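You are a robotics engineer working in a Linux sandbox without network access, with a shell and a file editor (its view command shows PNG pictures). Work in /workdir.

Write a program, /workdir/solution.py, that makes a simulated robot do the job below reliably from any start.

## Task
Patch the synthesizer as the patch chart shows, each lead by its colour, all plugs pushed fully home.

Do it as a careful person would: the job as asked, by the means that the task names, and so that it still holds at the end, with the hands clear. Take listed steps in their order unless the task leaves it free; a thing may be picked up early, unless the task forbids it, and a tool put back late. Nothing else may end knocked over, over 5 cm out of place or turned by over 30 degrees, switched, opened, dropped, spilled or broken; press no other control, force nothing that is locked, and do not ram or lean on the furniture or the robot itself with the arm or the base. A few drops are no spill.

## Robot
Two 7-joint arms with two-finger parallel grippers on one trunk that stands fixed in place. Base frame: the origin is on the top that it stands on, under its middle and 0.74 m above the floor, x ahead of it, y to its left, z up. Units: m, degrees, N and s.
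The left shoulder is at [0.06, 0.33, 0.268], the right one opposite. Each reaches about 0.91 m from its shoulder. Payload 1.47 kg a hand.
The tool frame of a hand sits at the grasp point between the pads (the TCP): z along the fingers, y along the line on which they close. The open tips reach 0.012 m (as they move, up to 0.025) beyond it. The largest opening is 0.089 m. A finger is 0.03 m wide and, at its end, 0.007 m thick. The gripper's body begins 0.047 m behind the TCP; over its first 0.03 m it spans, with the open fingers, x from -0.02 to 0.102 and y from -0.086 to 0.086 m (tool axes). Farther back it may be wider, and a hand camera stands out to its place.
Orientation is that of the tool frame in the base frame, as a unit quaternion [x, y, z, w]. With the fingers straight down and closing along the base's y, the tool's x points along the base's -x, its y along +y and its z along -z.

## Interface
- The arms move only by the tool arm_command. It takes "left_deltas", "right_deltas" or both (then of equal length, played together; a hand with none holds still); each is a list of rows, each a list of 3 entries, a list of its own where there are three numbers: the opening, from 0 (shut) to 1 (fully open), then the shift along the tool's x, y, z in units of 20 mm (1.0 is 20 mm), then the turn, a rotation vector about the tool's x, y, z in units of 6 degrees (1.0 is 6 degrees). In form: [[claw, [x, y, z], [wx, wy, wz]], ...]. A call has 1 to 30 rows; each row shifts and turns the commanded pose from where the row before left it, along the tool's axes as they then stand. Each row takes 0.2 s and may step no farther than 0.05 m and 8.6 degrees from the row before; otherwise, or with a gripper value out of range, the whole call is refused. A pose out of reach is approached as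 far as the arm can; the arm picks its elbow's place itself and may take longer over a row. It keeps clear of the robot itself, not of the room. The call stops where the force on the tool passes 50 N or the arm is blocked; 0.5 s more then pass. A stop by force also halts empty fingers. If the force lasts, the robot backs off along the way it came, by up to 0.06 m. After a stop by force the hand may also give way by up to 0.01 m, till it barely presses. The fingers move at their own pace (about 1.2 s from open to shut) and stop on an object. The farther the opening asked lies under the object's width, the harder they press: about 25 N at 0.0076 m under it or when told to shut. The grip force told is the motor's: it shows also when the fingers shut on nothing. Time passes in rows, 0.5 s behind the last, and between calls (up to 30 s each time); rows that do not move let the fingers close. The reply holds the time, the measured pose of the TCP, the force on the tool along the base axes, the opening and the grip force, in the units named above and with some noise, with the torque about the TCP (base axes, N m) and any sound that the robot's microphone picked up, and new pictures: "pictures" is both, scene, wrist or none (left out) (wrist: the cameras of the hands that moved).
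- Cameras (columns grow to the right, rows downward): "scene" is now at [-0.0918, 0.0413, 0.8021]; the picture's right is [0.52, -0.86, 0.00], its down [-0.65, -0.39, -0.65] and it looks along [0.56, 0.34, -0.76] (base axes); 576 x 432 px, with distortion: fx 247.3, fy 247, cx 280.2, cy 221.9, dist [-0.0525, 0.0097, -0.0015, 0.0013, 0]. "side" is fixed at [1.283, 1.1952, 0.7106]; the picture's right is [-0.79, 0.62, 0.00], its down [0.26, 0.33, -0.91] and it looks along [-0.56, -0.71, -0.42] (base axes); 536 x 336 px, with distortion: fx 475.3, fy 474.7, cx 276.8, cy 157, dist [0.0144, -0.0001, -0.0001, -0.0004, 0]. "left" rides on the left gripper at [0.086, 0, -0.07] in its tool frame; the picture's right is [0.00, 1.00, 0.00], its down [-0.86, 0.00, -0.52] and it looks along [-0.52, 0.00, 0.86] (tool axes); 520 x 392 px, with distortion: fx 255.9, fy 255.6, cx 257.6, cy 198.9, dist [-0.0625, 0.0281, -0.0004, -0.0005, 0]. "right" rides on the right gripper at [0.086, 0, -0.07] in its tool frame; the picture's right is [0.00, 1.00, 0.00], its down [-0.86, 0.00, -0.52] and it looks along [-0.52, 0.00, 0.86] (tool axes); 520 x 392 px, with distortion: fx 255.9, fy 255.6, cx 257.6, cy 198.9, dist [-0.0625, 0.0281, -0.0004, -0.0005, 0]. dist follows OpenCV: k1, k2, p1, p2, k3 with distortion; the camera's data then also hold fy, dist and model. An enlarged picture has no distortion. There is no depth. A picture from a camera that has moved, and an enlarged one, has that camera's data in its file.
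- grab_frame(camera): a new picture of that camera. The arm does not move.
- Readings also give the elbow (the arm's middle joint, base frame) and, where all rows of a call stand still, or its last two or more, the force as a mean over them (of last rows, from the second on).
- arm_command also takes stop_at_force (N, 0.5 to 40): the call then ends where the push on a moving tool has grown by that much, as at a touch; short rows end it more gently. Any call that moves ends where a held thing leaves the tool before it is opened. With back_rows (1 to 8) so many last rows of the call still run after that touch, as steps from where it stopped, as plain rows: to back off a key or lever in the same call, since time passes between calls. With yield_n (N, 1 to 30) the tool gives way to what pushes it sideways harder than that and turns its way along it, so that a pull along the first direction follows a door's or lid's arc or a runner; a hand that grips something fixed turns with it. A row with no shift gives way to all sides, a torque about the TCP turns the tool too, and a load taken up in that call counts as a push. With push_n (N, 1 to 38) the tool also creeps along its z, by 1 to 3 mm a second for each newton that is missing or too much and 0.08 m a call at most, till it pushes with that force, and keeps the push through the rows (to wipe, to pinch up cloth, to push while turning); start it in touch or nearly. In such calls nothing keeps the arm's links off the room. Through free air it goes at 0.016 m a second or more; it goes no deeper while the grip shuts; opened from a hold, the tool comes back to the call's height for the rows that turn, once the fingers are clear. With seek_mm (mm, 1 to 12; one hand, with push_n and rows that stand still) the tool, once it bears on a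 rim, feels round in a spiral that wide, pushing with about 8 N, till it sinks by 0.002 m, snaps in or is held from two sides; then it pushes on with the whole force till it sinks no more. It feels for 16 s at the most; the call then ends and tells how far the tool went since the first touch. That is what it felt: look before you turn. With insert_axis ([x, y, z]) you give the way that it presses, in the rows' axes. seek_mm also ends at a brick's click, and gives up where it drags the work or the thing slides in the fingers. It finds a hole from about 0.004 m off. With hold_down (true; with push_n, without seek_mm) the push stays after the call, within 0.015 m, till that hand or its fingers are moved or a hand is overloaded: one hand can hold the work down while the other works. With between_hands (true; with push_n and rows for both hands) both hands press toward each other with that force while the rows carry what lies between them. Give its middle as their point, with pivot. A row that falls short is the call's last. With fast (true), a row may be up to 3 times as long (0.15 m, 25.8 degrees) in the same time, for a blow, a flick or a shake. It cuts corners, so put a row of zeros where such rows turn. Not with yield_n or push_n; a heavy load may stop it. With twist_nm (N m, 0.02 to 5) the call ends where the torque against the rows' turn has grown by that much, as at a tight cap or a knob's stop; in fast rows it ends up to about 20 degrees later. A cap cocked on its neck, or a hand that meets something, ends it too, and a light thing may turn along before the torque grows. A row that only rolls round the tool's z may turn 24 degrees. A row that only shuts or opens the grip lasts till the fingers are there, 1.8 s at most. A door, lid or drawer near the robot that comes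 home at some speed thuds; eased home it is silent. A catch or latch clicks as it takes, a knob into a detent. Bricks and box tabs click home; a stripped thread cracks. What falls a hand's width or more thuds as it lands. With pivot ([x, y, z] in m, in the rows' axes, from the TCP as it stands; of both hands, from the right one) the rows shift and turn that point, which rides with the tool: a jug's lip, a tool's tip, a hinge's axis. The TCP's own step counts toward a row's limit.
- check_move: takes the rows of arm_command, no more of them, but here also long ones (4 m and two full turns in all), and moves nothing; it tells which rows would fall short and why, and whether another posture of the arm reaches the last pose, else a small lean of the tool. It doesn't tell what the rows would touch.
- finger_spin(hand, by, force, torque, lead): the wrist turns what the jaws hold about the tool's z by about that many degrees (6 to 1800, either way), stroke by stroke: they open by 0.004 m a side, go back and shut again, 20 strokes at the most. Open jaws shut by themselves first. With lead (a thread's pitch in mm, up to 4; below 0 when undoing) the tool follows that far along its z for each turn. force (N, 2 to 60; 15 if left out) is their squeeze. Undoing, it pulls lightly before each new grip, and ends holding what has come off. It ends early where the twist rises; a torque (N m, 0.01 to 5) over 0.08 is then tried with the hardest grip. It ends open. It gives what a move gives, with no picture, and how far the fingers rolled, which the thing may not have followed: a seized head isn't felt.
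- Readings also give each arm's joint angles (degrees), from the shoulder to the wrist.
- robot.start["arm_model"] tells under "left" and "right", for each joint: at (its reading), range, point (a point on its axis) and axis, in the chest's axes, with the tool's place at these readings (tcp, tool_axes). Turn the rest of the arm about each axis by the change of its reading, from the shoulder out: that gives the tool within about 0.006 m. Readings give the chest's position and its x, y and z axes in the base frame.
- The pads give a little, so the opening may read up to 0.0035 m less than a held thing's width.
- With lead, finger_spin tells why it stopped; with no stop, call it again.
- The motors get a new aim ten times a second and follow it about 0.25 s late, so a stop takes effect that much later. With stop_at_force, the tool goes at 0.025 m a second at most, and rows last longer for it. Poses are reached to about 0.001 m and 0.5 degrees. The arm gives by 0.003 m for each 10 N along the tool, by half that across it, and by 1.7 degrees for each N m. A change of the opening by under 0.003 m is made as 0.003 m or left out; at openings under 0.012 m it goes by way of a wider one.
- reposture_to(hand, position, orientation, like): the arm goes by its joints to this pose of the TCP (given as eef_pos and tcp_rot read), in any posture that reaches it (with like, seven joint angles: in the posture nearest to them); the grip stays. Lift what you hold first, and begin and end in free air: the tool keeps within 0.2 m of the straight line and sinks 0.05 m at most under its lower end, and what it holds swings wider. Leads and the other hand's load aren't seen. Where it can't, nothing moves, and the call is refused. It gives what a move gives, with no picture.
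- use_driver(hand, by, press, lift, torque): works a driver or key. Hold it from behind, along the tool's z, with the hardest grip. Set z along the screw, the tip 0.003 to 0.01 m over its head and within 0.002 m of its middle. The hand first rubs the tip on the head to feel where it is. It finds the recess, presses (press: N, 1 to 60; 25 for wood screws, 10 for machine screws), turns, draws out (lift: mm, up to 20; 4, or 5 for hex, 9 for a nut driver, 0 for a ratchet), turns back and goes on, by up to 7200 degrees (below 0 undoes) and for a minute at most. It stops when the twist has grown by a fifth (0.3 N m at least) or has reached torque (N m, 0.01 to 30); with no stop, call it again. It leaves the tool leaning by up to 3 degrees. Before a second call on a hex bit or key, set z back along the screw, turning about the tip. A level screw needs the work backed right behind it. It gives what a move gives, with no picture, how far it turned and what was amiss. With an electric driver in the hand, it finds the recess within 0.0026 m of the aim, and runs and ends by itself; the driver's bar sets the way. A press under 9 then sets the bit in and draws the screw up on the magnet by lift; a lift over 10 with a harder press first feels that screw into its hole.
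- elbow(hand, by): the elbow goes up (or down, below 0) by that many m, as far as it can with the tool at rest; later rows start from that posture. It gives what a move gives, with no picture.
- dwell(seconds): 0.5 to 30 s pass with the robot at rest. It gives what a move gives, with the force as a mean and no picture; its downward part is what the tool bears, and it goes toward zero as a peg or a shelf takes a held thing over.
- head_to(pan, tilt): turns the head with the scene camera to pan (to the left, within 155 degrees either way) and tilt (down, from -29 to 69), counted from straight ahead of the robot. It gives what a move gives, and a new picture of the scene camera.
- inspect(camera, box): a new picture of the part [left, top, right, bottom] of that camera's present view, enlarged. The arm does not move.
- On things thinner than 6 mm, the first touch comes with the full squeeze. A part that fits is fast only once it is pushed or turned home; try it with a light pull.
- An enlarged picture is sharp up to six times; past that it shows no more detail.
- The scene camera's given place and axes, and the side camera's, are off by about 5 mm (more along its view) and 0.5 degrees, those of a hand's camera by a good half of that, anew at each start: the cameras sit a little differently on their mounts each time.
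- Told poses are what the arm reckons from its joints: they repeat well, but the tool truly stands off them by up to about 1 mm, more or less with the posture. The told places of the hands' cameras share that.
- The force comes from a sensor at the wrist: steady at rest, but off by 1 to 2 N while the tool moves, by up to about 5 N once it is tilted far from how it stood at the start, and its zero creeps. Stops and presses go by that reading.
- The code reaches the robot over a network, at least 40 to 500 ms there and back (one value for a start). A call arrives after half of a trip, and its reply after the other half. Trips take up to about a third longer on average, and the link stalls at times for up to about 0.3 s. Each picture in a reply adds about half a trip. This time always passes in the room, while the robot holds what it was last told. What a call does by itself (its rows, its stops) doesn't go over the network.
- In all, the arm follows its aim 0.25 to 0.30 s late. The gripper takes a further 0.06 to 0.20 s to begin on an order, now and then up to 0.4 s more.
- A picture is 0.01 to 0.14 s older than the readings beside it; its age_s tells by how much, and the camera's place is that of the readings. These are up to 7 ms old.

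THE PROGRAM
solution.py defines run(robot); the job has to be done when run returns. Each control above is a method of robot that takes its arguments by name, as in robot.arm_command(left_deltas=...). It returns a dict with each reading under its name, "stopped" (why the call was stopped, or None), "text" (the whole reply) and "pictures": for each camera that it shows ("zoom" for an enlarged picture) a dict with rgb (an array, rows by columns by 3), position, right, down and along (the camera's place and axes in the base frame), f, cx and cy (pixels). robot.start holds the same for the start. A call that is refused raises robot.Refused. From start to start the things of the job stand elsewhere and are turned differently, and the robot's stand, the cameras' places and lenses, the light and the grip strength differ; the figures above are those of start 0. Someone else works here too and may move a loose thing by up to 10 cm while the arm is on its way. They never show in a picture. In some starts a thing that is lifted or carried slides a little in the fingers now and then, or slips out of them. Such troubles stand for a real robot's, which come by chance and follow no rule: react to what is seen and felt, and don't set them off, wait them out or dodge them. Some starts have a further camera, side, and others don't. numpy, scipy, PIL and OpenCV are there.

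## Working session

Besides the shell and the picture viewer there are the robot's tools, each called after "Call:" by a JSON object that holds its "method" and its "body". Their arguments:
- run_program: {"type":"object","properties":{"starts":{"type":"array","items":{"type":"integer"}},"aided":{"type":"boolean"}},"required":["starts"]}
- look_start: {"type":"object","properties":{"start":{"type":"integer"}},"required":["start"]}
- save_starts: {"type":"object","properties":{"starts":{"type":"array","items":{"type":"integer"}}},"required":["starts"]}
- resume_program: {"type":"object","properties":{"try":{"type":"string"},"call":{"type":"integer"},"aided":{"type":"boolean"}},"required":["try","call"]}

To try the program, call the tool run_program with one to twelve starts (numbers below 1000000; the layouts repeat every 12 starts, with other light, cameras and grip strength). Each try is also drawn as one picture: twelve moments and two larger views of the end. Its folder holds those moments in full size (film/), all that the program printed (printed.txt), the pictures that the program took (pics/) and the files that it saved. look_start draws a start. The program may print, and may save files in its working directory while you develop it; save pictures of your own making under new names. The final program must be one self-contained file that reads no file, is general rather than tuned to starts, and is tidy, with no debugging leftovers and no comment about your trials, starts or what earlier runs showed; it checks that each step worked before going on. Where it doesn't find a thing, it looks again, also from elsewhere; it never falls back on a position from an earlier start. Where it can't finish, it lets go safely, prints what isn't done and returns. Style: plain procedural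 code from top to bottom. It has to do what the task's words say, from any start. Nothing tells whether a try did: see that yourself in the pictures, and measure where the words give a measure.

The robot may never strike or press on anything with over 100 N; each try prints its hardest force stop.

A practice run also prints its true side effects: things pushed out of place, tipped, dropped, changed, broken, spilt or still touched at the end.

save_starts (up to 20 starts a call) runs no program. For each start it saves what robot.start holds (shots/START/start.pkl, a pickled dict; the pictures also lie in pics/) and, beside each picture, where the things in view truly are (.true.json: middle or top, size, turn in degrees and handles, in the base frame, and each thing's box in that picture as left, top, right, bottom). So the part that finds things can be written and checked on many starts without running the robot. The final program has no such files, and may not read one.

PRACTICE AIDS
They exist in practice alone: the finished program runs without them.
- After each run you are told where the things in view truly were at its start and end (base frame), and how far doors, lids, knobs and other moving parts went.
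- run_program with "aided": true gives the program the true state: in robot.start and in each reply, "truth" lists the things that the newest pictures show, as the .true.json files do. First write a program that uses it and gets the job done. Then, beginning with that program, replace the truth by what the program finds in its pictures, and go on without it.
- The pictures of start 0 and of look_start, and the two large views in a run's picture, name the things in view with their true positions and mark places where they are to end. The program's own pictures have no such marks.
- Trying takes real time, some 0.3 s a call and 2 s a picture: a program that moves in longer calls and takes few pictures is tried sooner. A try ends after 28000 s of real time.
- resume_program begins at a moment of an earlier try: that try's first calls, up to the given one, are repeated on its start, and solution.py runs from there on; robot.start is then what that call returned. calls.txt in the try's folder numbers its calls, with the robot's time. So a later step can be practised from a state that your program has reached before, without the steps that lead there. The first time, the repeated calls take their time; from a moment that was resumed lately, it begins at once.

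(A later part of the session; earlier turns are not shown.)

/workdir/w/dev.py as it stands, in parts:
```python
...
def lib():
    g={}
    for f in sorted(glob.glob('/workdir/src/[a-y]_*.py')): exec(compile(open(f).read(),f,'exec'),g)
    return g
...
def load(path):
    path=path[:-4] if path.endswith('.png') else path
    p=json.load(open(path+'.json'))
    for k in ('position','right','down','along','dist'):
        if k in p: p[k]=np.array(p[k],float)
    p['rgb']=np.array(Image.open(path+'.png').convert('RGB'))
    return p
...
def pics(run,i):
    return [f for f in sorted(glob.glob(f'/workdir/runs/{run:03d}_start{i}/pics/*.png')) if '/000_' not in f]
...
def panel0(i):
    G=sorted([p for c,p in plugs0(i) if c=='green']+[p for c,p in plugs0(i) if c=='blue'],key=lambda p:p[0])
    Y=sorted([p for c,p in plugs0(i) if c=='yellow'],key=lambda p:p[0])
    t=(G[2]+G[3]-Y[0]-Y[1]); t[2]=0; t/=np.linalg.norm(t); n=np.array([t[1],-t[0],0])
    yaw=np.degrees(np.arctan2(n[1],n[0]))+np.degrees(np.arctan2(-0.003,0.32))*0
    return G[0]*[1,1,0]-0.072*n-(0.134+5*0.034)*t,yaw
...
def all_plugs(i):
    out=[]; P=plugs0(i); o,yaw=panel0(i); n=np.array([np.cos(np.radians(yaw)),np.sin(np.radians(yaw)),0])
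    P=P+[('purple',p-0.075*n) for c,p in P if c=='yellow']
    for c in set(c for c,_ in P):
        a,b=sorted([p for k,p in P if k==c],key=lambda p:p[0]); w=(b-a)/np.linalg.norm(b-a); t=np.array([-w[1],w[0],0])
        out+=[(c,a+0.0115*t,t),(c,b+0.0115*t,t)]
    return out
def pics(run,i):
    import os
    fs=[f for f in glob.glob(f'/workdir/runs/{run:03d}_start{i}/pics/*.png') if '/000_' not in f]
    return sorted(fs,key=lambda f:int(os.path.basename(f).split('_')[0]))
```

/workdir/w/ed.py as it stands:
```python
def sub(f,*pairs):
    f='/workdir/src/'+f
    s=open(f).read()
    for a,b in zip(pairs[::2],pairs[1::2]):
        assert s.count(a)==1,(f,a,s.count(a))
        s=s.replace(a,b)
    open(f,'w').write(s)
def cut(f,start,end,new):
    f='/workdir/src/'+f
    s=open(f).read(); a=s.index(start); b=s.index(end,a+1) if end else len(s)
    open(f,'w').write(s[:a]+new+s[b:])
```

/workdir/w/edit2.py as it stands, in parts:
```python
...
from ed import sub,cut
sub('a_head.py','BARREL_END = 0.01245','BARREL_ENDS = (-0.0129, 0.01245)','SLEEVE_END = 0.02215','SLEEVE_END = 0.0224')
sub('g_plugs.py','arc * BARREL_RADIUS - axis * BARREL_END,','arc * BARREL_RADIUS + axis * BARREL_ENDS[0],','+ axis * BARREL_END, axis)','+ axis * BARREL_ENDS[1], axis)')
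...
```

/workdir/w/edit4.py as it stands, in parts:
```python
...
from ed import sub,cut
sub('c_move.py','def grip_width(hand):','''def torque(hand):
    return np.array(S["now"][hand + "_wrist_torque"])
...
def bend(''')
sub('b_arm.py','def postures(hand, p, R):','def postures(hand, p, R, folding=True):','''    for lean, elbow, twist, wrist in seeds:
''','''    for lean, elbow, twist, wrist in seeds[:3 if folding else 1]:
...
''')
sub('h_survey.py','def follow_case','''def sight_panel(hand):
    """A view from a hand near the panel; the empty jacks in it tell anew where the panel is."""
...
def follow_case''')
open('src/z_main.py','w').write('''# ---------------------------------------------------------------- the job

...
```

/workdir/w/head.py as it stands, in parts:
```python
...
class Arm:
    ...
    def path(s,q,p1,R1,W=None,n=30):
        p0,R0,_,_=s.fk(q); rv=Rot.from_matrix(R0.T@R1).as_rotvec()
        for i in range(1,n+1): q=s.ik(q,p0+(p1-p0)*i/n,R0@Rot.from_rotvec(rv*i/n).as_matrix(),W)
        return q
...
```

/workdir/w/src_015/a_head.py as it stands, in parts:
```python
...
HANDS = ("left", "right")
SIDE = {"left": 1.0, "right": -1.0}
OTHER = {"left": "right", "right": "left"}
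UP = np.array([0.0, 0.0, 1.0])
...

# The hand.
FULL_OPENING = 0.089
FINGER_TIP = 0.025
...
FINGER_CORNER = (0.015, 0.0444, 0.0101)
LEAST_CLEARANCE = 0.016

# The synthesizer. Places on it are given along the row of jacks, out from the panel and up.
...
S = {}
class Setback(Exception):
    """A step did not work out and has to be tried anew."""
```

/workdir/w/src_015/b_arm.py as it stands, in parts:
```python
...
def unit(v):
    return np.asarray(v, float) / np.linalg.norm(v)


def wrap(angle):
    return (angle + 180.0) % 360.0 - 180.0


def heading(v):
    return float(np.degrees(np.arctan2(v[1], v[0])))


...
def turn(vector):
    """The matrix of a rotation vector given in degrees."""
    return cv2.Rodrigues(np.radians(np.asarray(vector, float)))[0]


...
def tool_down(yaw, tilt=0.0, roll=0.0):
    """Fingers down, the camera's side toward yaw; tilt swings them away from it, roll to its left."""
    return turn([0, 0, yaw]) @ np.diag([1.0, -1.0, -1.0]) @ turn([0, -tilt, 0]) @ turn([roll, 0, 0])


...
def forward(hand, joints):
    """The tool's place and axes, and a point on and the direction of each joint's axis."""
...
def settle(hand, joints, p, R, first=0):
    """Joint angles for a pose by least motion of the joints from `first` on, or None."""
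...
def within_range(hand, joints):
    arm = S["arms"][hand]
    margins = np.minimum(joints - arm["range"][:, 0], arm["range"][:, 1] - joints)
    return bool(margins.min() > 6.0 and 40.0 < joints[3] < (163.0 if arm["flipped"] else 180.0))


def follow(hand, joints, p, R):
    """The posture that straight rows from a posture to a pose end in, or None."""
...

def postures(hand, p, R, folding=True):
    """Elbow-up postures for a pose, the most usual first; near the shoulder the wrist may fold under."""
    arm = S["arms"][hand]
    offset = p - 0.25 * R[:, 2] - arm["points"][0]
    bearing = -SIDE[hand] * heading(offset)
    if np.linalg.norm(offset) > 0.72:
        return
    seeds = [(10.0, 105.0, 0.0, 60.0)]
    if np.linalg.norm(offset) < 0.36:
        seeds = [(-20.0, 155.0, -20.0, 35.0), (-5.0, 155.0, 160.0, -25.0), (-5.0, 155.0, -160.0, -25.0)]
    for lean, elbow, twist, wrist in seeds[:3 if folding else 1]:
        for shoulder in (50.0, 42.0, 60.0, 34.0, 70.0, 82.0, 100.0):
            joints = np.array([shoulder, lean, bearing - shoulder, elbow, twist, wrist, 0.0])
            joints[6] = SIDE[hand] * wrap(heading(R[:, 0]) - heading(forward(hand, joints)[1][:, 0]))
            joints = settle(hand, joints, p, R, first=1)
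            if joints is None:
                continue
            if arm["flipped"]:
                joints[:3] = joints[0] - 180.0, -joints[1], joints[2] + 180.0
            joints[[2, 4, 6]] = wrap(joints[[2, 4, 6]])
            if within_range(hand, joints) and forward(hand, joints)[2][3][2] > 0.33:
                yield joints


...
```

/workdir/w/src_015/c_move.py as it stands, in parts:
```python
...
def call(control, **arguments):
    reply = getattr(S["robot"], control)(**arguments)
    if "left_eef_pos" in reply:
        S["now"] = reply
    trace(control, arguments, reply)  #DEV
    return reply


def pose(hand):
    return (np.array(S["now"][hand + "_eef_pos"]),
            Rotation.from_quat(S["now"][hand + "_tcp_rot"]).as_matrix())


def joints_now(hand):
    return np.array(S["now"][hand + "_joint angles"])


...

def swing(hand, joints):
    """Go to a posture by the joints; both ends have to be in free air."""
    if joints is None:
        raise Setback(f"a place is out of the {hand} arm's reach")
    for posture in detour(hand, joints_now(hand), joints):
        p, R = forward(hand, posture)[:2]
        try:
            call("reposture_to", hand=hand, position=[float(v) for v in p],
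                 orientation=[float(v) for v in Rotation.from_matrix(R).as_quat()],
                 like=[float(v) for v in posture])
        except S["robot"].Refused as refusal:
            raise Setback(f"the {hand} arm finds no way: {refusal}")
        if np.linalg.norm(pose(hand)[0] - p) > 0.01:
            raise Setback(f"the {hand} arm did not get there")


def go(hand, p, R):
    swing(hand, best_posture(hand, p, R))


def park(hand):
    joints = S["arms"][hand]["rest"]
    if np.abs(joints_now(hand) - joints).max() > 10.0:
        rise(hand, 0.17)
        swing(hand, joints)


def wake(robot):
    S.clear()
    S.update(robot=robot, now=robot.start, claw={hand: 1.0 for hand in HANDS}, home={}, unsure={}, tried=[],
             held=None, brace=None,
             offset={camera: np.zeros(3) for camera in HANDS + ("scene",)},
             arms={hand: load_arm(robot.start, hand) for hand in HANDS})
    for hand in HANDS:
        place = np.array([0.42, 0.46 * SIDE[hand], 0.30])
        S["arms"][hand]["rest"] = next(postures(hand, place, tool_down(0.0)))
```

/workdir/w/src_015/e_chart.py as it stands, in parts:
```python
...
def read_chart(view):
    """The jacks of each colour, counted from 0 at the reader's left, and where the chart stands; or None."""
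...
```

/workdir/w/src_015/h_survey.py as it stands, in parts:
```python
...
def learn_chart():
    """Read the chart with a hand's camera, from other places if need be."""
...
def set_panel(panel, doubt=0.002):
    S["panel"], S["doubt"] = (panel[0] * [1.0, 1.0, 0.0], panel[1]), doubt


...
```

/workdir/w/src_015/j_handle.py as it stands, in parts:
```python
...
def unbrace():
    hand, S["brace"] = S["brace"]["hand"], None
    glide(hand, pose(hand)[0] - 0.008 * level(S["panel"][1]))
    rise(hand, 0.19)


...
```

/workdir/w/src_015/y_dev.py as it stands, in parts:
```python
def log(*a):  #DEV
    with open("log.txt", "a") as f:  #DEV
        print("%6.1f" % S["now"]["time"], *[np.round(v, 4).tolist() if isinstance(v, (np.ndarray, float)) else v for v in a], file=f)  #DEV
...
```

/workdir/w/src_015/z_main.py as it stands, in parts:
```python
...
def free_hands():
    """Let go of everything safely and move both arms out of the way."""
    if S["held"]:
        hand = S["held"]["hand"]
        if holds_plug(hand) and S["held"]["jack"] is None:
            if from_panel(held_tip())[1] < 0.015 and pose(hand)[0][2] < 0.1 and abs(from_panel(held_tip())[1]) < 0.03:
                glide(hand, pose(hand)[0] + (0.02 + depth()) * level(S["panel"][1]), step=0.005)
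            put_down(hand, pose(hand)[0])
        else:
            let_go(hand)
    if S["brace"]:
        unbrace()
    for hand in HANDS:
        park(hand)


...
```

```bash
cd /workdir; cat > w/edit5.py <<'E'
import sys; sys.path.insert(0,'w')
from ed import sub,cut
sub('a_head.py','''LEAST_CLEARANCE = 0.016
''','''HAND_BALLS = np.array([[0.0, 0.0, -0.085, 0.042], [0.0, 0.0, -0.14, 0.042], [0.0, 0.0, -0.22, 0.052],
                       [0.086, 0.0, -0.07, 0.025]])
FOOT_RADIUS = 0.065
LEAST_CLEARANCE = 0.016
''','# The hand.\n','# The hand, with balls (x, y, z and radius) that fill its body, and the foot of its arm.\n')
sub('b_arm.py','else 180.0))','else 173.0))')
cut('b_arm.py','def postures(',None,'''def postures(hand, p, R, folded=False):
    """Elbow-up postures for a pose, the most usual first; near the shoulder the wrist can also be folded under."""
    arm = S["arms"][hand]
    offset = p - 0.25 * R[:, 2] - arm["points"][0]
    reach, bearing = np.linalg.norm(offset), -SIDE[hand] * heading(offset)
    if reach > (0.36 if folded else 0.72):
        return
    seeds = [(10.0, 105.0, 0.0, 60.0)] if reach > 0.36 else [(-20.0, 155.0, -20.0, 35.0)]
    if folded:
        seeds = [(-5.0, 155.0, 160.0, -25.0), (-5.0, 155.0, -160.0, -25.0)]
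    for shoulder in (50.0, 42.0, 60.0, 34.0, 70.0, 82.0, 100.0, 20.0, 118.0, 135.0):
        for lean, elbow, twist, wrist in seeds:
            joints = np.array([shoulder, lean, bearing - shoulder, elbow, twist, wrist, 0.0])
            joints[6] = SIDE[hand] * wrap(heading(R[:, 0]) - heading(forward(hand, joints)[1][:, 0]))
            joints = settle(hand, joints, p, R, first=1)
            if joints is None or (joints[5] < 0.0) != folded:
                continue
            if arm["flipped"]:
                joints[:3] = joints[0] - 180.0, -joints[1], joints[2] + 180.0
            joints[[4, 6]] = wrap(joints[[4, 6]])
            if within_range(hand, joints) and forward(hand, joints)[2][3][2] > 0.33:
                yield joints


def arm_balls(hand, joints):
    """Rows of x, y, z and radius that roughly fill the arm and, last, the hand's body."""
    p, R, points, axes = forward(hand, joints)
    upper, bulge = -SIDE[hand] * axes[2], -SIDE[hand] * axes[1]
    balls = [np.r_[points[1] + upper * s, 0.053] for s in (0.06, 0.11, 0.16, 0.22, 0.28)]
    balls += [np.r_[points[1] + bulge * b + upper * s, 0.066]
              for b, s in ((0.09, 0.0), (0.09, 0.05), (0.09, 0.105), (0.045, 0.13))]
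    balls += [np.r_[points[3] + (points[5] - points[3]) * s, 0.065] for s in (0, 0.25, 0.5, 0.75, 1)]
    return np.vstack([balls, np.c_[p + HAND_BALLS[:, :3] @ R.T, HAND_BALLS[:, 3]]])


def clearance(hand, joints):
    """How far a posture keeps from the other arm, from its own foot and from the chart."""
    balls = arm_balls(hand, joints)
    others = arm_balls(OTHER[hand], joints_now(OTHER[hand]))
    gaps = [(np.linalg.norm(balls[:, None, :3] - others[:, :3], axis=2) - balls[:, 3:] - others[:, 3]).min()]
    away = balls[-len(HAND_BALLS):, :3] - S["arms"][hand]["points"][0]
    away[:, 2] = np.maximum(away[:, 2], 0.0)
    gaps.append((np.linalg.norm(away, axis=1) - HAND_BALLS[:, 3]).min() - FOOT_RADIUS)
    if "chart" in S:
        corner, across, slope = S["chart"]
        away = balls[:, :3] - corner
        for side in (across, slope):
            away -= np.clip(away @ side / (side @ side), 0, 1)[:, None] * side
        gaps.append((np.linalg.norm(away, axis=1) - balls[:, 3]).min())
    return float(min(gaps))


def way_clearance(hand, start, end, least):
    """How far a swing keeps from all that and from the knobs; the count ends once it is under some least value."""
    lowest = min(forward(hand, start)[0][2], forward(hand, end)[0][2], 0.155) - 0.03
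    steps = int(2 + np.abs(end - start).max() / 8.0)
    clear = 1.0
    for share in sorted(np.arange(1, steps + 1) / steps, key=lambda share: abs(share - 0.5)):
        joints = start + (end - start) * share
        clear = min(clear, clearance(hand, joints), forward(hand, joints)[0][2] - lowest)
        if clear < least:
            break
    return clear


def route(hand, end):
    """The postures that an arm can swing through to a posture, by a detour where it is tight; or None."""
    start = joints_now(hand)
    best, widest = None, min(clearance(hand, start) - 0.003, 0.0)
    chance = np.random.default_rng(0)
    for trial in range(150):
        between = start + (end - start) * (chance.uniform(0.0, 1.0, 7) if trial else 0.5)
        between += chance.normal(0.0, 0.15 * trial, 7)
        if trial == 0 or within_range(hand, between):
            clear = way_clearance(hand, between, end, widest)
            clear = clear if clear < widest else min(clear, way_clearance(hand, start, between, widest))
            if clear > widest:
                best, widest = [between, end] if trial else [end], clear + 0.002
        if widest > 0.010:
            break
    log("route", hand, widest, trial)  #DEV
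    return best


def best_posture(hand, p, R, onward=None, folded=False):
    """A posture for a pose that keeps well clear, also at a pose that it goes on to in a line; or None."""
    best, widest = None, LEAST_CLEARANCE
    for joints in postures(hand, np.asarray(p, float), R, folded):
        last = joints if onward is None else follow(hand, joints, *onward)
        clear = 0.0 if last is None else min(clearance(hand, joints), clearance(hand, last))
        if clear > 0.03:
            return joints
        if clear > widest:
            best, widest = joints, clear
    return best


def leaning_posture(hand, p, yaw):
    """A posture for a place with the fingers down, or swung outward no more than it takes; or None."""
    hinge = unit(np.cross(p - S["arms"][hand]["points"][0], UP))
    for lean in (0.0, 15.0, 30.0, 45.0, 60.0):
        joints = best_posture(hand, p, turn(hinge * lean) @ tool_down(yaw))
        if joints is not None:
            return joints
    return None


''')
cut('c_move.py','def swing(','def go(','''def stride(hand, joints, halvings=3):
    """Go straight to a posture by the joints, in halves if the whole way is refused."""
    p, R = forward(hand, joints)[:2]
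    try:
        call("reposture_to", hand=hand, position=[float(v) for v in p],
             orientation=[float(v) for v in Rotation.from_matrix(R).as_quat()], like=[float(v) for v in joints])
    except S["robot"].Refused as refusal:
        log("REFUSED", halvings)  #DEV
        if not halvings:
            raise Setback(f"the {hand} arm finds no way: {refusal}")
        stride(hand, (joints_now(hand) + joints) / 2, halvings - 1)
        stride(hand, joints, halvings - 1)
    if np.linalg.norm(pose(hand)[0] - p) > 0.01:
        raise Setback(f"the {hand} arm did not get there")


def swing(hand, joints):
    """Go to a posture by a clear route; both ends have to be in free air."""
    stations = None if joints is None else route(hand, joints)
    if stations is None:
        raise Setback(f"a place is out of the {hand} arm's reach")
    for end in stations:
        start = joints_now(hand)
        count = int(1 + np.abs(end - start).max() / 70.0)
        for share in np.arange(1, count + 1) / count:
            stride(hand, start + (end - start) * share)


''')
sub('c_move.py','''def wake(robot):''','''def park_both():
    """Park the arms, first the one that has the farther way from the middle."""
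    for hand in sorted(HANDS, key=lambda hand: -SIDE[hand] * pose(hand)[0][1]):
        park(hand)


def wake(robot):''')
sub('h_survey.py','''        for hand in HANDS:
            park(hand)
        scene = call(''','''        park_both()
        scene = call(''','''    for hand in HANDS:
        park(hand)
    scene = photo''','''    park_both()
    scene = photo''')
sub('z_main.py','''    for hand in HANDS:
        park(hand)
    learn_chart()''','''    park_both()
    learn_chart()''','''        unbrace()
    for hand in HANDS:
        park(hand)''','''        unbrace()
    park_both()''')
sub('c_move.py','first the one that has the farther way from the middle','the one that is farther out on its own side first')
E
python3 w/edit5.py; cat > w/t41.py <<'E'
import sys,time; sys.path.insert(0,'w')
from dev import *
g=lib(); g['log']=lambda *a: 0; globals().update(g)
def setup(i,flip):
    st=start(g,i); S.update(home={},tried=[],held=None); S['now']=dict(st)
    S['arms']['left']['flipped']=flip
    for h in HANDS: S['now'][h+'_joint angles']=S['arms'][h]['rest']=next(postures(h,np.array([0.42,0.46*SIDE[h],0.3]),tool_down(0)))
    S['jacks'],S['chart']=read_chart(load(pics(11,108+i)[11])); set_panel(panel0(i))
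if __name__=='__main__':
  G=[(0,0,0,0),(0,0,10,0),(0,0,-10,0),(0,15,0,0),(0,27,0,0),(0,-15,0,0),(0,-27,0,0),(180,0,0,0),(180,15,0,0),(180,27,0,0),(180,-25,0,0),(180,-42,0,0),(0,0,0,1),(180,0,0,1)]
  print(G)
  for i in (0,1,2,10,11,4):
    for flip in (False,True):
        setup(i,flip)
        for c,p,t in all_plugs(i):
            if c!='orange': continue
            out=''
            for rev,tilt,roll,fold in G:
                R=tool_down(heading(t)+rev,tilt,roll); q=p-0.02*R[:,2]
                j=best_posture('left',q-0.1*R[:,2],R,(q,R),bool(fold))
                out+='  . ' if j is None else ' %3d'%follow('left',j,q,R)[3]
            print(i,int(flip),p[:2].round(2),'%.2f'%np.linalg.norm(p[:2]-[0.06,0.33]),out)
E
python3 w/t41.py
```

```text
[(0, 0, 0, 0), (0, 0, 10, 0), (0, 0, -10, 0), (0, 15, 0, 0), (0, 27, 0, 0), (0, -15, 0, 0), (0, -27, 0, 0), (180, 0, 0, 0), (180, 15, 0, 0), (180, 27, 0, 0), (180, -25, 0, 0), (180, -42, 0, 0), (0, 0, 0, 1), (180, 0, 0, 1)]
0 0 [0.2  0.48] 0.21   .  172  .  168 161  .   .   .   .   .  163 152 160 160
0 0 [0.24 0.49] 0.24  172 160  .  163 157  .   .  172  .   .  159 148 153 153
0 1 [0.2  0.48] 0.21   .   .   .   .  161  .   .   .   .   .  158 152 161 158
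0 1 [0.24 0.49] 0.24   .  160  .  161 157  .   .   .   .   .  159 148 153 151
1 0 [0.2  0.37] 0.14   .   .   .   .   .   .   .   .   .   .   .  167 164 164
1 0 [0.23 0.38] 0.18   .  170  .   .  172  .   .   .   .  172  .  167 159 159
1 1 [0.2  0.37] 0.14   .   .   .   .   .   .   .   .   .   .   .   .   .   . 
1 1 [0.23 0.38] 0.18   .   .   .   .   .   .   .   .   .   .   .   .  159 159
2 0 [0.2  0.42] 0.16   .   .   .   .  165  .   .   .   .   .  166 157 169 169
2 0 [0.23 0.41] 0.19   .  169  .  169 161  .   .   .   .   .  161 155 159 159
2 1 [0.2  0.42] 0.16   .   .   .   .   .   .   .   .   .   .   .  157 161 161
2 1 [0.23 0.41] 0.19   .   .   .   .  161  .   .   .   .   .  161 155 159 159
10 0 [0.27 0.3 ] 0.21   .  170  .  171 168 172  .   .   .   .  169 163 153  . 
10 0 [0.3  0.29] 0.25  170 164  .  167 163 169 167  .   .   .  164 157 149  . 
10 1 [0.27 0.3 ] 0.21   .   .   .   .   .   .   .   .   .   .   .  161 159  . 
10 1 [0.3  0.29] 0.25   .  161  .   .  161  .   .   .   .   .  161 157 149  . 
11 0 [0.24 0.43] 0.20   .  166  .   .  169  .  170  .   .  170 171 164 158 158
11 0 [0.27 0.44] 0.24  168 159  .  168 163 166 165 168 166 165 164 160 149 149
11 1 [0.24 0.43] 0.20   .   .   .   .   .   .   .   .   .   .   .   .  158 158
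11 1 [0.27 0.44] 0.24   .  159  .   .  162  .  162  .   .  162  .  160 149 149
4 0 [0.31 0.38] 0.26  164 161 170 157 153 170  .  164 170  .  154 141 144 144
4 0 [0.35 0.37] 0.29  161 157 165 156 146 165 166 161 165 166 150 138 138 138
4 1 [0.31 0.38] 0.26   .  161  .  157 153  .   .   .   .   .  154 136 144 144
4 1 [0.35 0.37] 0.29  161 157  .  156 146  .   .  161  .   .  150 138 138 138
```

```bash
cd /workdir; python3 - <<'E'
import re,glob
for d in sorted(glob.glob('runs/01[45]_start*')):
    L=open(d+'/log.txt').read().split('\n')
    n=0
    for k,l in enumerate(L):
        if 'JOB orange' in l and float(re.findall(r'\[(-?[\d.]+),',l)[0])<0.42:
            n+=1
            if n>2: break
            seg=[]
            for m in L[k+1:k+40]:
                if ' JOB ' in m or 'SETBACK' in m: seg.append(m); break
                seg.append(m)
                if ' held ' in m: break
            last=[m for m in seg if '#' in m and ' L ' in m]
            print(d[5:],l.split('JOB')[1][:52],'|',re.findall(r'\[-?\d+, -?\d+,[^\]]*\]',last[-1])[0] if last else '', 'STOP' if any('stopped' in m and 'as much' not in m for m in seg) else '', seg[-1][7:60] if 'SETB' in seg[-1] else '')
E
```

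```text
015_start108  orange left 6 0.0 1.0 [0.2431, 0.4848, 0.013] [0.49 | [100, 22, -130, 173, 39, 26, 32]  
015_start108  orange left 6 0.0 -1.0 [0.2132, 0.4763, 0.013] [0.4 | [60, -22, -91, 156, 133, -31, -78]  
015_start109  orange left 6 0.0 1.0 [0.2399, 0.3859, 0.013] [0.49 | [77, -10, -86, 158, 154, -24, -58]  
015_start109  orange left 6 0.0 1.0 [0.2117, 0.3779, 0.013] [0.49 | [58, -18, -61, 166, 143, -27, -49]  
015_start110  orange left 6 0.0 1.0 [0.2363, 0.4129, 0.013] [0.49 | [-107, 16, 93, 158, 141, -27, -77]  
015_start110  orange left 6 0.0 1.0 [0.2101, 0.4187, 0.013] [0.49 | [-109, -33, 52, 150, -147, -56, 84]  SETBACK the left arm finds no way: it found no way th
015_start111  orange left 6 0.0 1.0 [0.2765, 0.5466, 0.013] [0.47 | [33, -75, -89, 154, -83, 76, 116]  
015_start112  orange left 6 0.0 1.0 [0.3488, 0.3694, 0.013] [0.47 | [53, -14, -69, 163, -33, 24, 80]  
015_start113  orange left 6 0.0 1.0 [0.2725, 0.54, 0.013] [0.47,  | [-148, 81, 91, 156, -85, 82, 116]  
015_start113  orange left 6 0.0 -1.0 [0.2437, 0.528, 0.013] [0.47 | [-156, 78, 92, 161, -84, 79, 103]  
015_start114  orange left 6 0.0 1.0 [0.2952, 0.5298, 0.013] [0.47 | [39, -58, -90, 155, -75, 61, 104]  
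015_start115  orange left 6 0.0 1.0 [0.3531, 0.4144, 0.013] [0.49 | [61, -26, -88, 158, -52, 34, 91]  
015_start116  orange left 6 0.0 1.0 [0.2864, 0.5024, 0.013] [0.47 | [36, -61, -88, 159, -77, 64, 91]  
015_start117  orange left 6 0.0 0.0 [0.2653, 0.5058, 0.013] [0.47 | [30, -77, -88, 162, -84, 78, 98]  
015_start118  orange left 6 0.0 1.0 [0.3091, 0.2918, 0.013] [0.47 | [44, -19, -46, 172, -34, 25, 108]  
015_start119  orange left 6 0.0 1.0 [0.2701, 0.4442, 0.013] [0.49 | [34, -74, -86, 168, -83, 75, 140]  
```

```bash
cd /workdir; grep -n "stopped" runs/015_start1*/log.txt | grep -v "as much" | grep -v sank | cut -c1-330 | head -20; grep -n -A22 "JOB orange" runs/015_start109/log.txt | cut -c1-200 | head -70
```

```text
runs/015_start109/log.txt:1966:1100.1    #951 arm L [0.2063, 0.3757, 0.031] [58, -16, -61, 165, 146, -26, -49] F [-0.1, 0.7, 0.5] 0.0267 stopped in row 4 (left hand): the force on the tool passed its limit at 50 N (the readings are from after the stop); the commanded pose is now the measured one ['stops so far: 1, the hardest at
runs/015_start110/log.txt:1352: 728.3    #649 rep L [0.0642, 0.467, 0.0545] [-129, 22, 46, 144, -16, 83, 20] F [-4.3, -3.1, 7.7] 0.0 stopped (left hand): the force on the tool passed its limit at 141 N (the readings are from after the stop); the commanded pose is now the measured one ['stops so far: 1, the hardest at 141 N', 'st
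runs/015_start110/log.txt:1381: 759.1    #670 arm L [0.3074, -0.1288, 0.1578] [-148, -3, -150, 135, 55, 17, -81] F [-3.5, 1.4, 4.3] 0.0 stopped in row 2 (right hand): the arm was blocked (hand on something outside); the commanded pose is now the measured one ['the right wrist leant on something, up to 25 N', 'stops so far: 2, th
runs/015_start110/log.txt:1419: 773.0    #678 rep L [0.2441, 0.1937, 0.1491] [-152, -9, -138, 137, -31, 99, 21] F [0.3, 0.0, 0.4] 0.0 stopped (left hand): the arm was blocked (forearm on something outside); the commanded pose is now the measured one ['the left forearm leant on something, up to 44 N', 'stops so far: 3, the hardes
runs/015_start110/log.txt:1427: 778.9    #680 rep L [0.1848, 0.152, 0.3586] [-164, -68, -41, 147, -45, 168, -91] F [0.2, 1.0, 0.4] 0.0 stopped (left hand): the arm was blocked (upper arm on something outside); the commanded pose is now the measured one ['the left upper arm leant on something, up to 40 N', 'stops so far: 4, the h
runs/015_start110/log.txt:1573: 926.5    #772 arm L [-0.0776, 0.2968, 0.8426] [-129, -69, -9, 95, -9, 60, 51] F [0.3, 0.3, 0.4] 0.0139 stopped in row 19 (left hand): the arm was blocked (upper arm on something outside); the commanded pose is now the measured one ['the left upper arm leant on something, up to 58 N', 'stops so far
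runs/015_start113/log.txt:1344: 729.5    #640 rep L [0.0462, 0.4803, 0.0929] [-101, 31, 40, 138, -29, 104, 8] F [-1.2, 1.2, -0.1] 0.0 stopped (left hand): the force on the tool passed its limit at 182 N (the readings are from after the stop); the commanded pose is now the measured one ['stops so far: 1, the hardest at 182 N', 's
1145: 587.7 JOB orange left 6 0.0 1.0 [0.2399, 0.3859, 0.013] [0.49, 0.06, 0.44]
1146- 587.7 swing left 0.023 1
1147- 595.0    #532 rep L [0.272, 0.4, 0.1479] [50, -24, -54, 145, 154, -52, -59] F [-0.3, 0.4, -0.2] 0.0203  
1148- 596.3    #533 arm L [0.2719, 0.4, 0.1478] [50, -24, -54, 145, 154, -52, -59] F [-0.2, 0.4, -0.2] 0.0264  
1149- 596.3    #534 grab_frame left pic 109
1150- 596.3    #535 inspect left pic 110
1151- 598.5    #536 arm L [0.2331, 0.3919, 0.0836] [48, -22, -54, 157, 151, -39, -55] F [-0.3, -0.2, 0.1] 0.0264  
1152- 598.5    #537 grab_frame left pic 111
1153- 598.5    #538 inspect left pic 112
1154- 598.5 aim [0.2334, 0.3831, 0.0084] 105.877 pitch 1.213 1.0 
1155- 598.5 rest [0.2336, 0.3822, 0.007] 106.8302 pitch -0.1208 1.0
1156- 600.2    #539 arm L [0.2316, 0.3881, 0.0574] [53, -16, -60, 158, 153, -32, -56] F [-0.5, 0.0, 0.4] 0.0264  
1157- 601.0    #540 arm L [0.2325, 0.3869, 0.0574] [53, -15, -60, 158, 153, -32, -56] F [-0.5, 0.5, 0.1] 0.0264  
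1158- 601.9    #541 arm L [0.2317, 0.387, 0.0563] [53, -15, -60, 158, 153, -31, -56] F [-0.6, 0.2, 0.1] 0.0264  
1159- 603.8    #542 arm L [0.2321, 0.387, 0.0274] [77, -10, -86, 158, 154, -24, -58] F [-0.4, -0.2, 0.0] 0.0264  
1160- 605.2    #543 arm L [0.2321, 0.387, 0.0273] [77, -10, -86, 158, 154, -24, -58] F [-0.4, -0.2, 0.1] 0.0139  
1161- 605.2    #544 inspect left pic 113
1162- 605.2 held [-5.1195, 0.0, 20.2609] 0.2444 0.9231 0.648 was [-5.1158, 0.0, 20.2545] 0.2608
1163- 613.7    #545 arm L [0.231, 0.3884, 0.2194] [44, -39, -37, 145, 155, -69, -50] F [-0.5, -0.2, 0.4] 0.0139  
1164- 613.7 swing left 0.0814 1
1165- 613.7 SETBACK the left arm finds no way: it found no way there; nothing moved
1166- 622.1    #546 arm L [0.2304, 0.387, 0.0459] [61, -14, -68, 159, 151, -29, -54] F [-0.4, 0.2, 0.3] 0.0139  
1167- 623.5    #547 arm L [0.2295, 0.3881, 0.0285] [74, -12, -81, 159, 149, -25, -52] F [-0.2, 0.0, 0.1] 0.0139  
--
1185: 631.8 JOB orange left 6 0.0 1.0 [0.2117, 0.3779, 0.013] [0.49, 0.06, 0.44]
1186- 631.8 swing left 0.024 1
1187- 638.5    #558 rep L [0.226, 0.4095, 0.1488] [51, -43, -50, 154, 142, -61, -166] F [-0.2, 0.3, 0.3] 0.0203  
1188- 639.8    #559 arm L [0.2261, 0.4095, 0.1488] [51, -43, -51, 154, 142, -61, -166] F [-0.1, 0.2, 0.2] 0.0264  
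1189- 639.8    #560 grab_frame left pic 120
1190- 639.8    #561 inspect left pic 121
1191- 639.8 swing left 0.0221 1
1192- 643.4    #562 rep L [0.2403, 0.3859, 0.1472] [49, -33, -47, 152, 150, -55, -49] F [-0.6, 0.7, -0.3] 0.0264  
1193- 644.2    #563 arm L [0.2403, 0.3859, 0.1472] [49, -33, -47, 152, 150, -55, -49] F [-0.7, 0.5, -0.1] 0.0264  
1194- 644.2    #564 grab_frame left pic 122
1195- 644.2    #565 inspect left pic 123
1196- 646.4    #566 arm L [0.2044, 0.381, 0.0839] [48, -32, -48, 164, 144, -43, -49] F [-0.4, 0.0, 0.3] 0.0264  
1197- 646.4    #567 grab_frame left pic 124
1198- 646.4    #568 inspect left pic 125
1199- 646.4 aim [0.2041, 0.3719, 0.0077] 97.8612 pitch 0.9771 1.0 crowded
1200- 646.4 rest [0.204, 0.3714, 0.007] 98.4657 pitch 0.2287 1.0
1201- 648.1    #569 arm L [0.2035, 0.3768, 0.059] [51, -26, -52, 166, 143, -36, -48] F [0.0, 0.0, -0.1] 0.0264  
1202- 650.2    #570 arm L [0.2037, 0.3768, 0.0306] [58, -18, -61, 166, 143, -27, -49] F [-0.9, 0.1, 3.0] 0.0264 stopped in row 3 (left hand): the force on the tool changed by as much as was asked; the
1203- 651.5    #571 arm L [0.2037, 0.3768, 0.0306] [58, -18, -61, 166, 143, -27, -49] F [-0.4, 0.1, -0.3] 0.0136  
1204- 651.5    #572 inspect left pic 126
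1205- 651.5 held [-5.344, 0.0, 23.5878] -0.0813 0.8462 0.741 was [-5.239, -0.0, 23.5893] -0.5521
1206- 659.9    #573 arm L [0.203, 0.3768, 0.2205] [45, -47, -33, 150, 155, -73, -52] F [-0.2, 0.4, -0.2] 0.0136  
1207- 659.9 swing left 0.0829 1
--
1911:1038.8 JOB orange left 6 0.0 1.0 [0.2376, 0.3837, 0.013] [0.49, 0.06, 0.44]
1912-1038.8 swing left 0.023 1
1913-1045.3    #913 rep L [0.2698, 0.3992, 0.1481] [50, -25, -53, 145, 154, -52, -57] F [0.0, 0.2, 0.2] 0.0  
1914-1046.7    #914 arm L [0.2699, 0.3992, 0.1481] [50, -25, -53, 145, 154, -52, -57] F [0.0, 0.2, 0.5] 0.0267  
1915-1046.7    #915 grab_frame left pic 197
1916-1046.7    #916 inspect left pic 198
1917-1048.2    #917 arm L [0.229, 0.3902, 0.0835] [47, -23, -52, 158, 150, -40, -53] F [0.2, 0.3, 0.6] 0.0267  
1918-1048.2    #918 grab_frame left pic 199
1919-1048.2    #919 inspect left pic 200
1920-1048.2 aim [0.2304, 0.3808, 0.0079] 105.7157 pitch 0.7691 1.0 crowded
1921-1048.2 rest [0.2306, 0.3801, 0.007] 106.1286 pitch -0.1318 1.0
1922-1049.9    #920 arm L [0.2289, 0.3853, 0.0593] [53, -17, -59, 159, 151, -33, -54] F [0.3, 0.4, 0.5] 0.0267  
1923-1051.8    #921 arm L [0.2302, 0.3853, 0.0308] [70, -11, -78, 159, 153, -25, -57] F [0.9, -0.8, 4.0] 0.0267  
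1924-1053.4    #922 arm L [0.2289, 0.3854, 0.03] [70, -11, -78, 159, 153, -25, -57] F [-0.4, 0.5, 1.5] 0.0139  
1925-1053.4    #923 inspect left pic 201
1926-1053.4 held [-5.3179, 0.0, 22.9896] -0.0513 0.8462 0.7379 was [-5.4587, 0.0, 22.9856] -0.0751
1927-1061.8    #924 arm L [0.2293, 0.3842, 0.2194] [44, -40, -36, 146, 155, -69, -50] F [-0.3, 0.3, -0.3] 0.0139  
1928-1061.8 swing left 0.081 1
1929-1061.8 SETBACK the left arm finds no way: it found no way there; nothing moved
1930-1069.6    #925 arm L [0.2284, 0.3845, 0.046] [59, -15, -65, 159, 151, -29, -54] F [-0.1, 0.1, 0.0] 0.0139  
1931-1071.2    #926 arm L [0.2292, 0.3847, 0.0298] [71, -12, -78, 160, 150, -25, -52] F [-0.2, 0.6, 0.9] 0.0139 stopped in row 3 (left hand): the force on the tool changed by as much as was asked; the
1932-1072.5    #927 arm L [0.2284, 0.3847, 0.0307] [70, -13, -77, 160, 150, -26, -52] F [0.2, 1.3, 3.1] 0.0209  
```

```bash
cd /workdir; sed -n 1945,1975p runs/015_start109/log.txt | cut -c1-420; grep -n "stops so far" runs/015_start109/log.txt | head -2 | cut -c300-700; cat runs/015_start109/printed.txt | tail -5
```

```text
1079.5 spot orange left 6 0.46 0.13 0.1731
1079.5 spot orange left 10 0.48 0.13 0.9208
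1079.5 JOB orange left 6 0.0 1.0 [0.2145, 0.3741, 0.013] [0.49, 0.06, 0.44]
1079.5 swing left 0.023 1
1086.2    #937 rep L [0.2498, 0.3798, 0.1481] [46, -28, -45, 150, 155, -53, 128] F [-0.3, 0.6, 0.2] 0.0209  
1087.4    #938 arm L [0.2499, 0.3798, 0.1481] [46, -28, -45, 150, 155, -53, 128] F [-0.2, 0.5, 0.2] 0.0267  
1087.4    #939 grab_frame left pic 208
1087.4    #940 inspect left pic 209
1087.4 swing left 0.0225 1
1092.2    #941 rep L [0.2431, 0.3809, 0.1478] [50, -33, -47, 152, 151, -55, -51] F [-0.2, 0.7, 0.3] 0.0267  
1093.0    #942 arm L [0.2432, 0.381, 0.1479] [50, -33, -47, 152, 151, -55, -51] F [-0.2, 0.7, 0.4] 0.0267  
1093.0    #943 grab_frame left pic 210
1093.0    #944 inspect left pic 211
1094.4    #945 arm L [0.2077, 0.3797, 0.0828] [48, -30, -48, 164, 145, -42, -48] F [0.2, 0.2, 0.4] 0.0267  
1094.4    #946 grab_frame left pic 212
1094.4    #947 inspect left pic 213
1094.4 aim [0.2077, 0.3711, 0.0084] 101.2464 pitch 1.4226 1.0 crowded
1094.4 rest [0.2077, 0.37, 0.0071] 102.2934 pitch 0.2809 1.0
1096.3    #948 arm L [0.2057, 0.3758, 0.0598] [50, -24, -51, 165, 145, -35, -46] F [-0.1, 0.9, 0.3] 0.0267  
1097.1    #949 arm L [0.2072, 0.3749, 0.0597] [51, -24, -51, 165, 146, -35, -46] F [-0.1, 0.5, 0.6] 0.0267  
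1098.0    #950 arm L [0.2061, 0.375, 0.0597] [50, -24, -51, 165, 145, -35, -46] F [0.1, 0.6, 0.5] 0.0267  
1100.1    #951 arm L [0.2063, 0.3757, 0.031] [58, -16, -61, 165, 146, -26, -49] F [-0.1, 0.7, 0.5] 0.0267 stopped in row 4 (left hand): the force on the tool passed its limit at 50 N (the readings are from after the stop); the commanded pose is now the measured one ['stops so far: 1, the hardest at 50 N', 'stopped in row 4 (left hand): the force on the tool passed its limit at 50 N (the readings are from after the st
1101.5    #952 arm L [0.2062, 0.3758, 0.0309] [58, -16, -61, 165, 146, -26, -49] F [-0.3, 0.8, 0.4] 0.0136  ['stops so far: 1, the hardest at 50 N']
1101.5    #953 inspect left pic 214
1101.5 held [-6.0886, 0.0, 23.8568] 0.1246 0.8462 0.7388 was [-5.8917, 0.0, 23.8641] -0.5137
1109.8    #954 arm L [0.2063, 0.3752, 0.221] [44, -46, -32, 150, 156, -72, -49] F [-0.7, 0.5, 0.2] 0.0136  ['stops so far: 1, the hardest at 50 N']
1109.8 swing left 0.0819 1
1109.8 SETBACK the left arm finds no way: it found no way there; nothing moved
1117.8    #955 arm L [0.206, 0.3752, 0.0435] [54, -20, -56, 165, 146, -30, -48] F [-0.3, 0.6, 0.1] 0.0136  ['stops so far: 1, the hardest at 50 N']
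1119.3    #956 arm L [0.2061, 0.3745, 0.031] [58, -16, -61, 165, 146, -26, -49] F [-0.2, 0.0, 1.1] 0.0136 stopped in row 3 (left hand): the force on the tool changed by as much as was asked; the commanded pose now lies on the row's line, as far along as the tool got ['stops so far: 1, the hardest at 50 N', "stopped in row 3 (left hand): the force on the tool changed by as much as was asked; the commanded pose now lie
1120.5    #957 arm L [0.2063, 0.3746, 0.0312] [58, -16, -61, 165, 146, -26, -49] F [-0.4, 0.7, 2.0] 0.0203  ['stops so far: 1, the hardest at 50 N']
st at 50 N', 'stopped in row 4 (left hand): the force on the tool passed its limit at 50 N (the readings are from after the stop); the commanded pose is now the measured one']

Setback: the left arm finds no way: it found no way there; nothing moved
Setback: the fingers do not get down to the orange plug
Setback: the left arm finds no way: it found no way there; nothing moved
Setback: the fingers do not get down to the orange plug
All leads are patched and every plug is home.
```

```bash
cd /workdir; python3 - <<'E'
import sys; sys.path.insert(0,'w')
from ed import sub,cut
sub('b_arm.py','turn([0, -tilt, 0]) @ turn([roll, 0, 0])','turn([roll, 0, 0]) @ turn([0, -tilt, 0])')
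E
cat > w/t42.py <<'E'
from t41 import *
G=[(0,0,0),(0,7,0),(0,13,0),(10,13,0),(-10,13,0),(27,0,0),(27,13,0),(-20,13,0),(0,0,1)]
print(G)
for i in (0,1,2,10,11,4,3,5,8,9):
    for flip in (False,True):
        setup(i,flip)
        c,p,t=max([a for a in all_plugs(i) if a[0]=='orange'],key=lambda a:a[1][0])
        out=''
        for tilt,roll,fold in G:
            R=tool_down(heading(t),tilt,roll); q=p-0.022*R[:,2]
            j=best_posture('left',q-0.1*R[:,2],R,(q,R),bool(fold))
            out+='  .            ' if j is None else ' %3d(%4d %4d)'%tuple(follow('left',j,q,R)[[3,1,5]])
        print('%2d'%i,int(flip),'%.2f'%np.linalg.norm(p[:2]-[0.06,0.33]),out)
E
PYTHONPATH=w python3 w/t42.py
```

```text
Traceback (most recent call last):
  File "/workdir/w/t42.py", line 1, in <module>
    from t41 import *
  File "/workdir/w/t41.py", line 2, in <module>
    from dev import *
  File "/workdir/w/dev.py", line 1, in <module>
    import sys,pickle,glob,json,numpy as np,cv2
ModuleNotFoundError: No module named 'cv2'
```

```bash
cd /workdir; echo $PYTHONPATH; python3 w/t42.py
```

```text
[(0, 0, 0), (0, 7, 0), (0, 13, 0), (10, 13, 0), (-10, 13, 0), (27, 0, 0), (27, 13, 0), (-20, 13, 0), (0, 0, 1)]
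 0 0 0.24  172(  27   31) 162( -73   81) 158( -68   82) 153( -82   91) 161( -69   88) 157(  11   52) 151( -13   51) 163( -45   73) 153( -31  -38)
 0 1 0.24   .             162(  73   81) 158(  68   82) 153(  82   91) 161(  69   88) 157( -11   52) 151(  13   51) 162(  67   93) 153(  31  -38)
 1 0 0.18   .              .             168( -69   79) 167( -79   83) 169( -40   61) 172(  47   76) 162(  51   84) 168( -21   52) 159( -12  -25)
 1 1 0.18   .              .              .              .              .              .             162( -51   84)  .             159(  12  -25)
 2 0 0.19   .             172( -75   83) 167( -67   81) 162( -78   89) 171( -52   71) 161(  43   74) 156( -48   65) 172( -65   90) 159( -19  -29)
 2 1 0.19   .              .              .             162(  78   89)  .             161( -43   74) 156(  48   65)  .             159(  19  -29)
10 0 0.25  170( -24   29) 166( -15   33) 161(  -8   38) 160(  -9   38) 161(  -6   39) 163( -48   41) 154(   5   51) 159(  -3   43) 149(  26  -35)
10 1 0.25   .             160(  65   72) 161(   8   38) 160(   9   38) 161(   6   39) 161( -24   58) 154(  -5   51) 159(   3   43) 149( -26  -35)
11 0 0.24  168( -74   75) 162( -70   77) 157( -71   82) 156( -79   82) 158( -39   62) 163(  32   64) 155(  27   65) 159( -12   49) 149( -16  -29)
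11 1 0.24   .             162(  70   77) 157(  71   82) 156(  79   82) 158(  39   62) 162( -53   83) 155( -27   65) 159(  12   49) 149(  16  -29)
 4 0 0.29  161( -31   37) 159( -11   33) 154(   0   37) 150(   6   43) 157(  -3   35) 146(  19   58) 138(  28   67) 159(  -2   36) 138(  24  -34)
 4 1 0.29  161(  31   37) 159(  11   33) 154(   0   37) 150(  -6   43) 157(   3   35) 146( -19   58) 138( -28   67) 159(   2   36) 138( -24  -34)
 3 0 0.30  154( -82   83) 149( -74   83) 146( -43   61) 145(  18   48) 148( -52   73) 147( -15   43) 138( -32   56) 151( -29   59) 134( -25  -35)
 3 1 0.30  154(  82   83) 149(  74   83) 146(  43   61) 145( -18   48) 148(  52   73) 147(  15   43) 138(  32   56) 151(  29   59) 134(  25  -35)
 5 0 0.30  158(  43   48) 150( -78   86) 145( -76   90) 146(  24   51) 149( -55   76) 149( -13   42) 140( -28   54) 152( -32   62) 137( -27  -36)
 5 1 0.30  161( -18   28) 150(  78   86) 145(  76   90) 146( -24   51) 149(  55   76) 149(  13   42) 140(  28   54) 152(  32   62) 137(  27  -36)
 8 0 0.28  159( -73   75) 156( -62   72) 152( -56   73) 147( -49   68) 157( -53   73) 146( -19   49) 136( -49   71) 162( -43   67)  .            
 8 1 0.28  159(  73   75) 156(  62   73) 152(  56   73) 147(  49   68) 157(  53   73) 146(  19   49) 136(  49   71) 162(  43   67)  .            
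 9 0 0.27  164(  42   47) 157( -76   85) 153( -71   86) 147( -75   88) 158( -62   81) 150( -14   47) 142( -23   57) 162( -47   72) 143( -22  -32)
 9 1 0.27   .             157(  76   85) 153(  71   86) 147(  75   88) 158(  62   81) 150(  14   47) 142(  23   57) 162(  47   72) 143(  22  -32)
```

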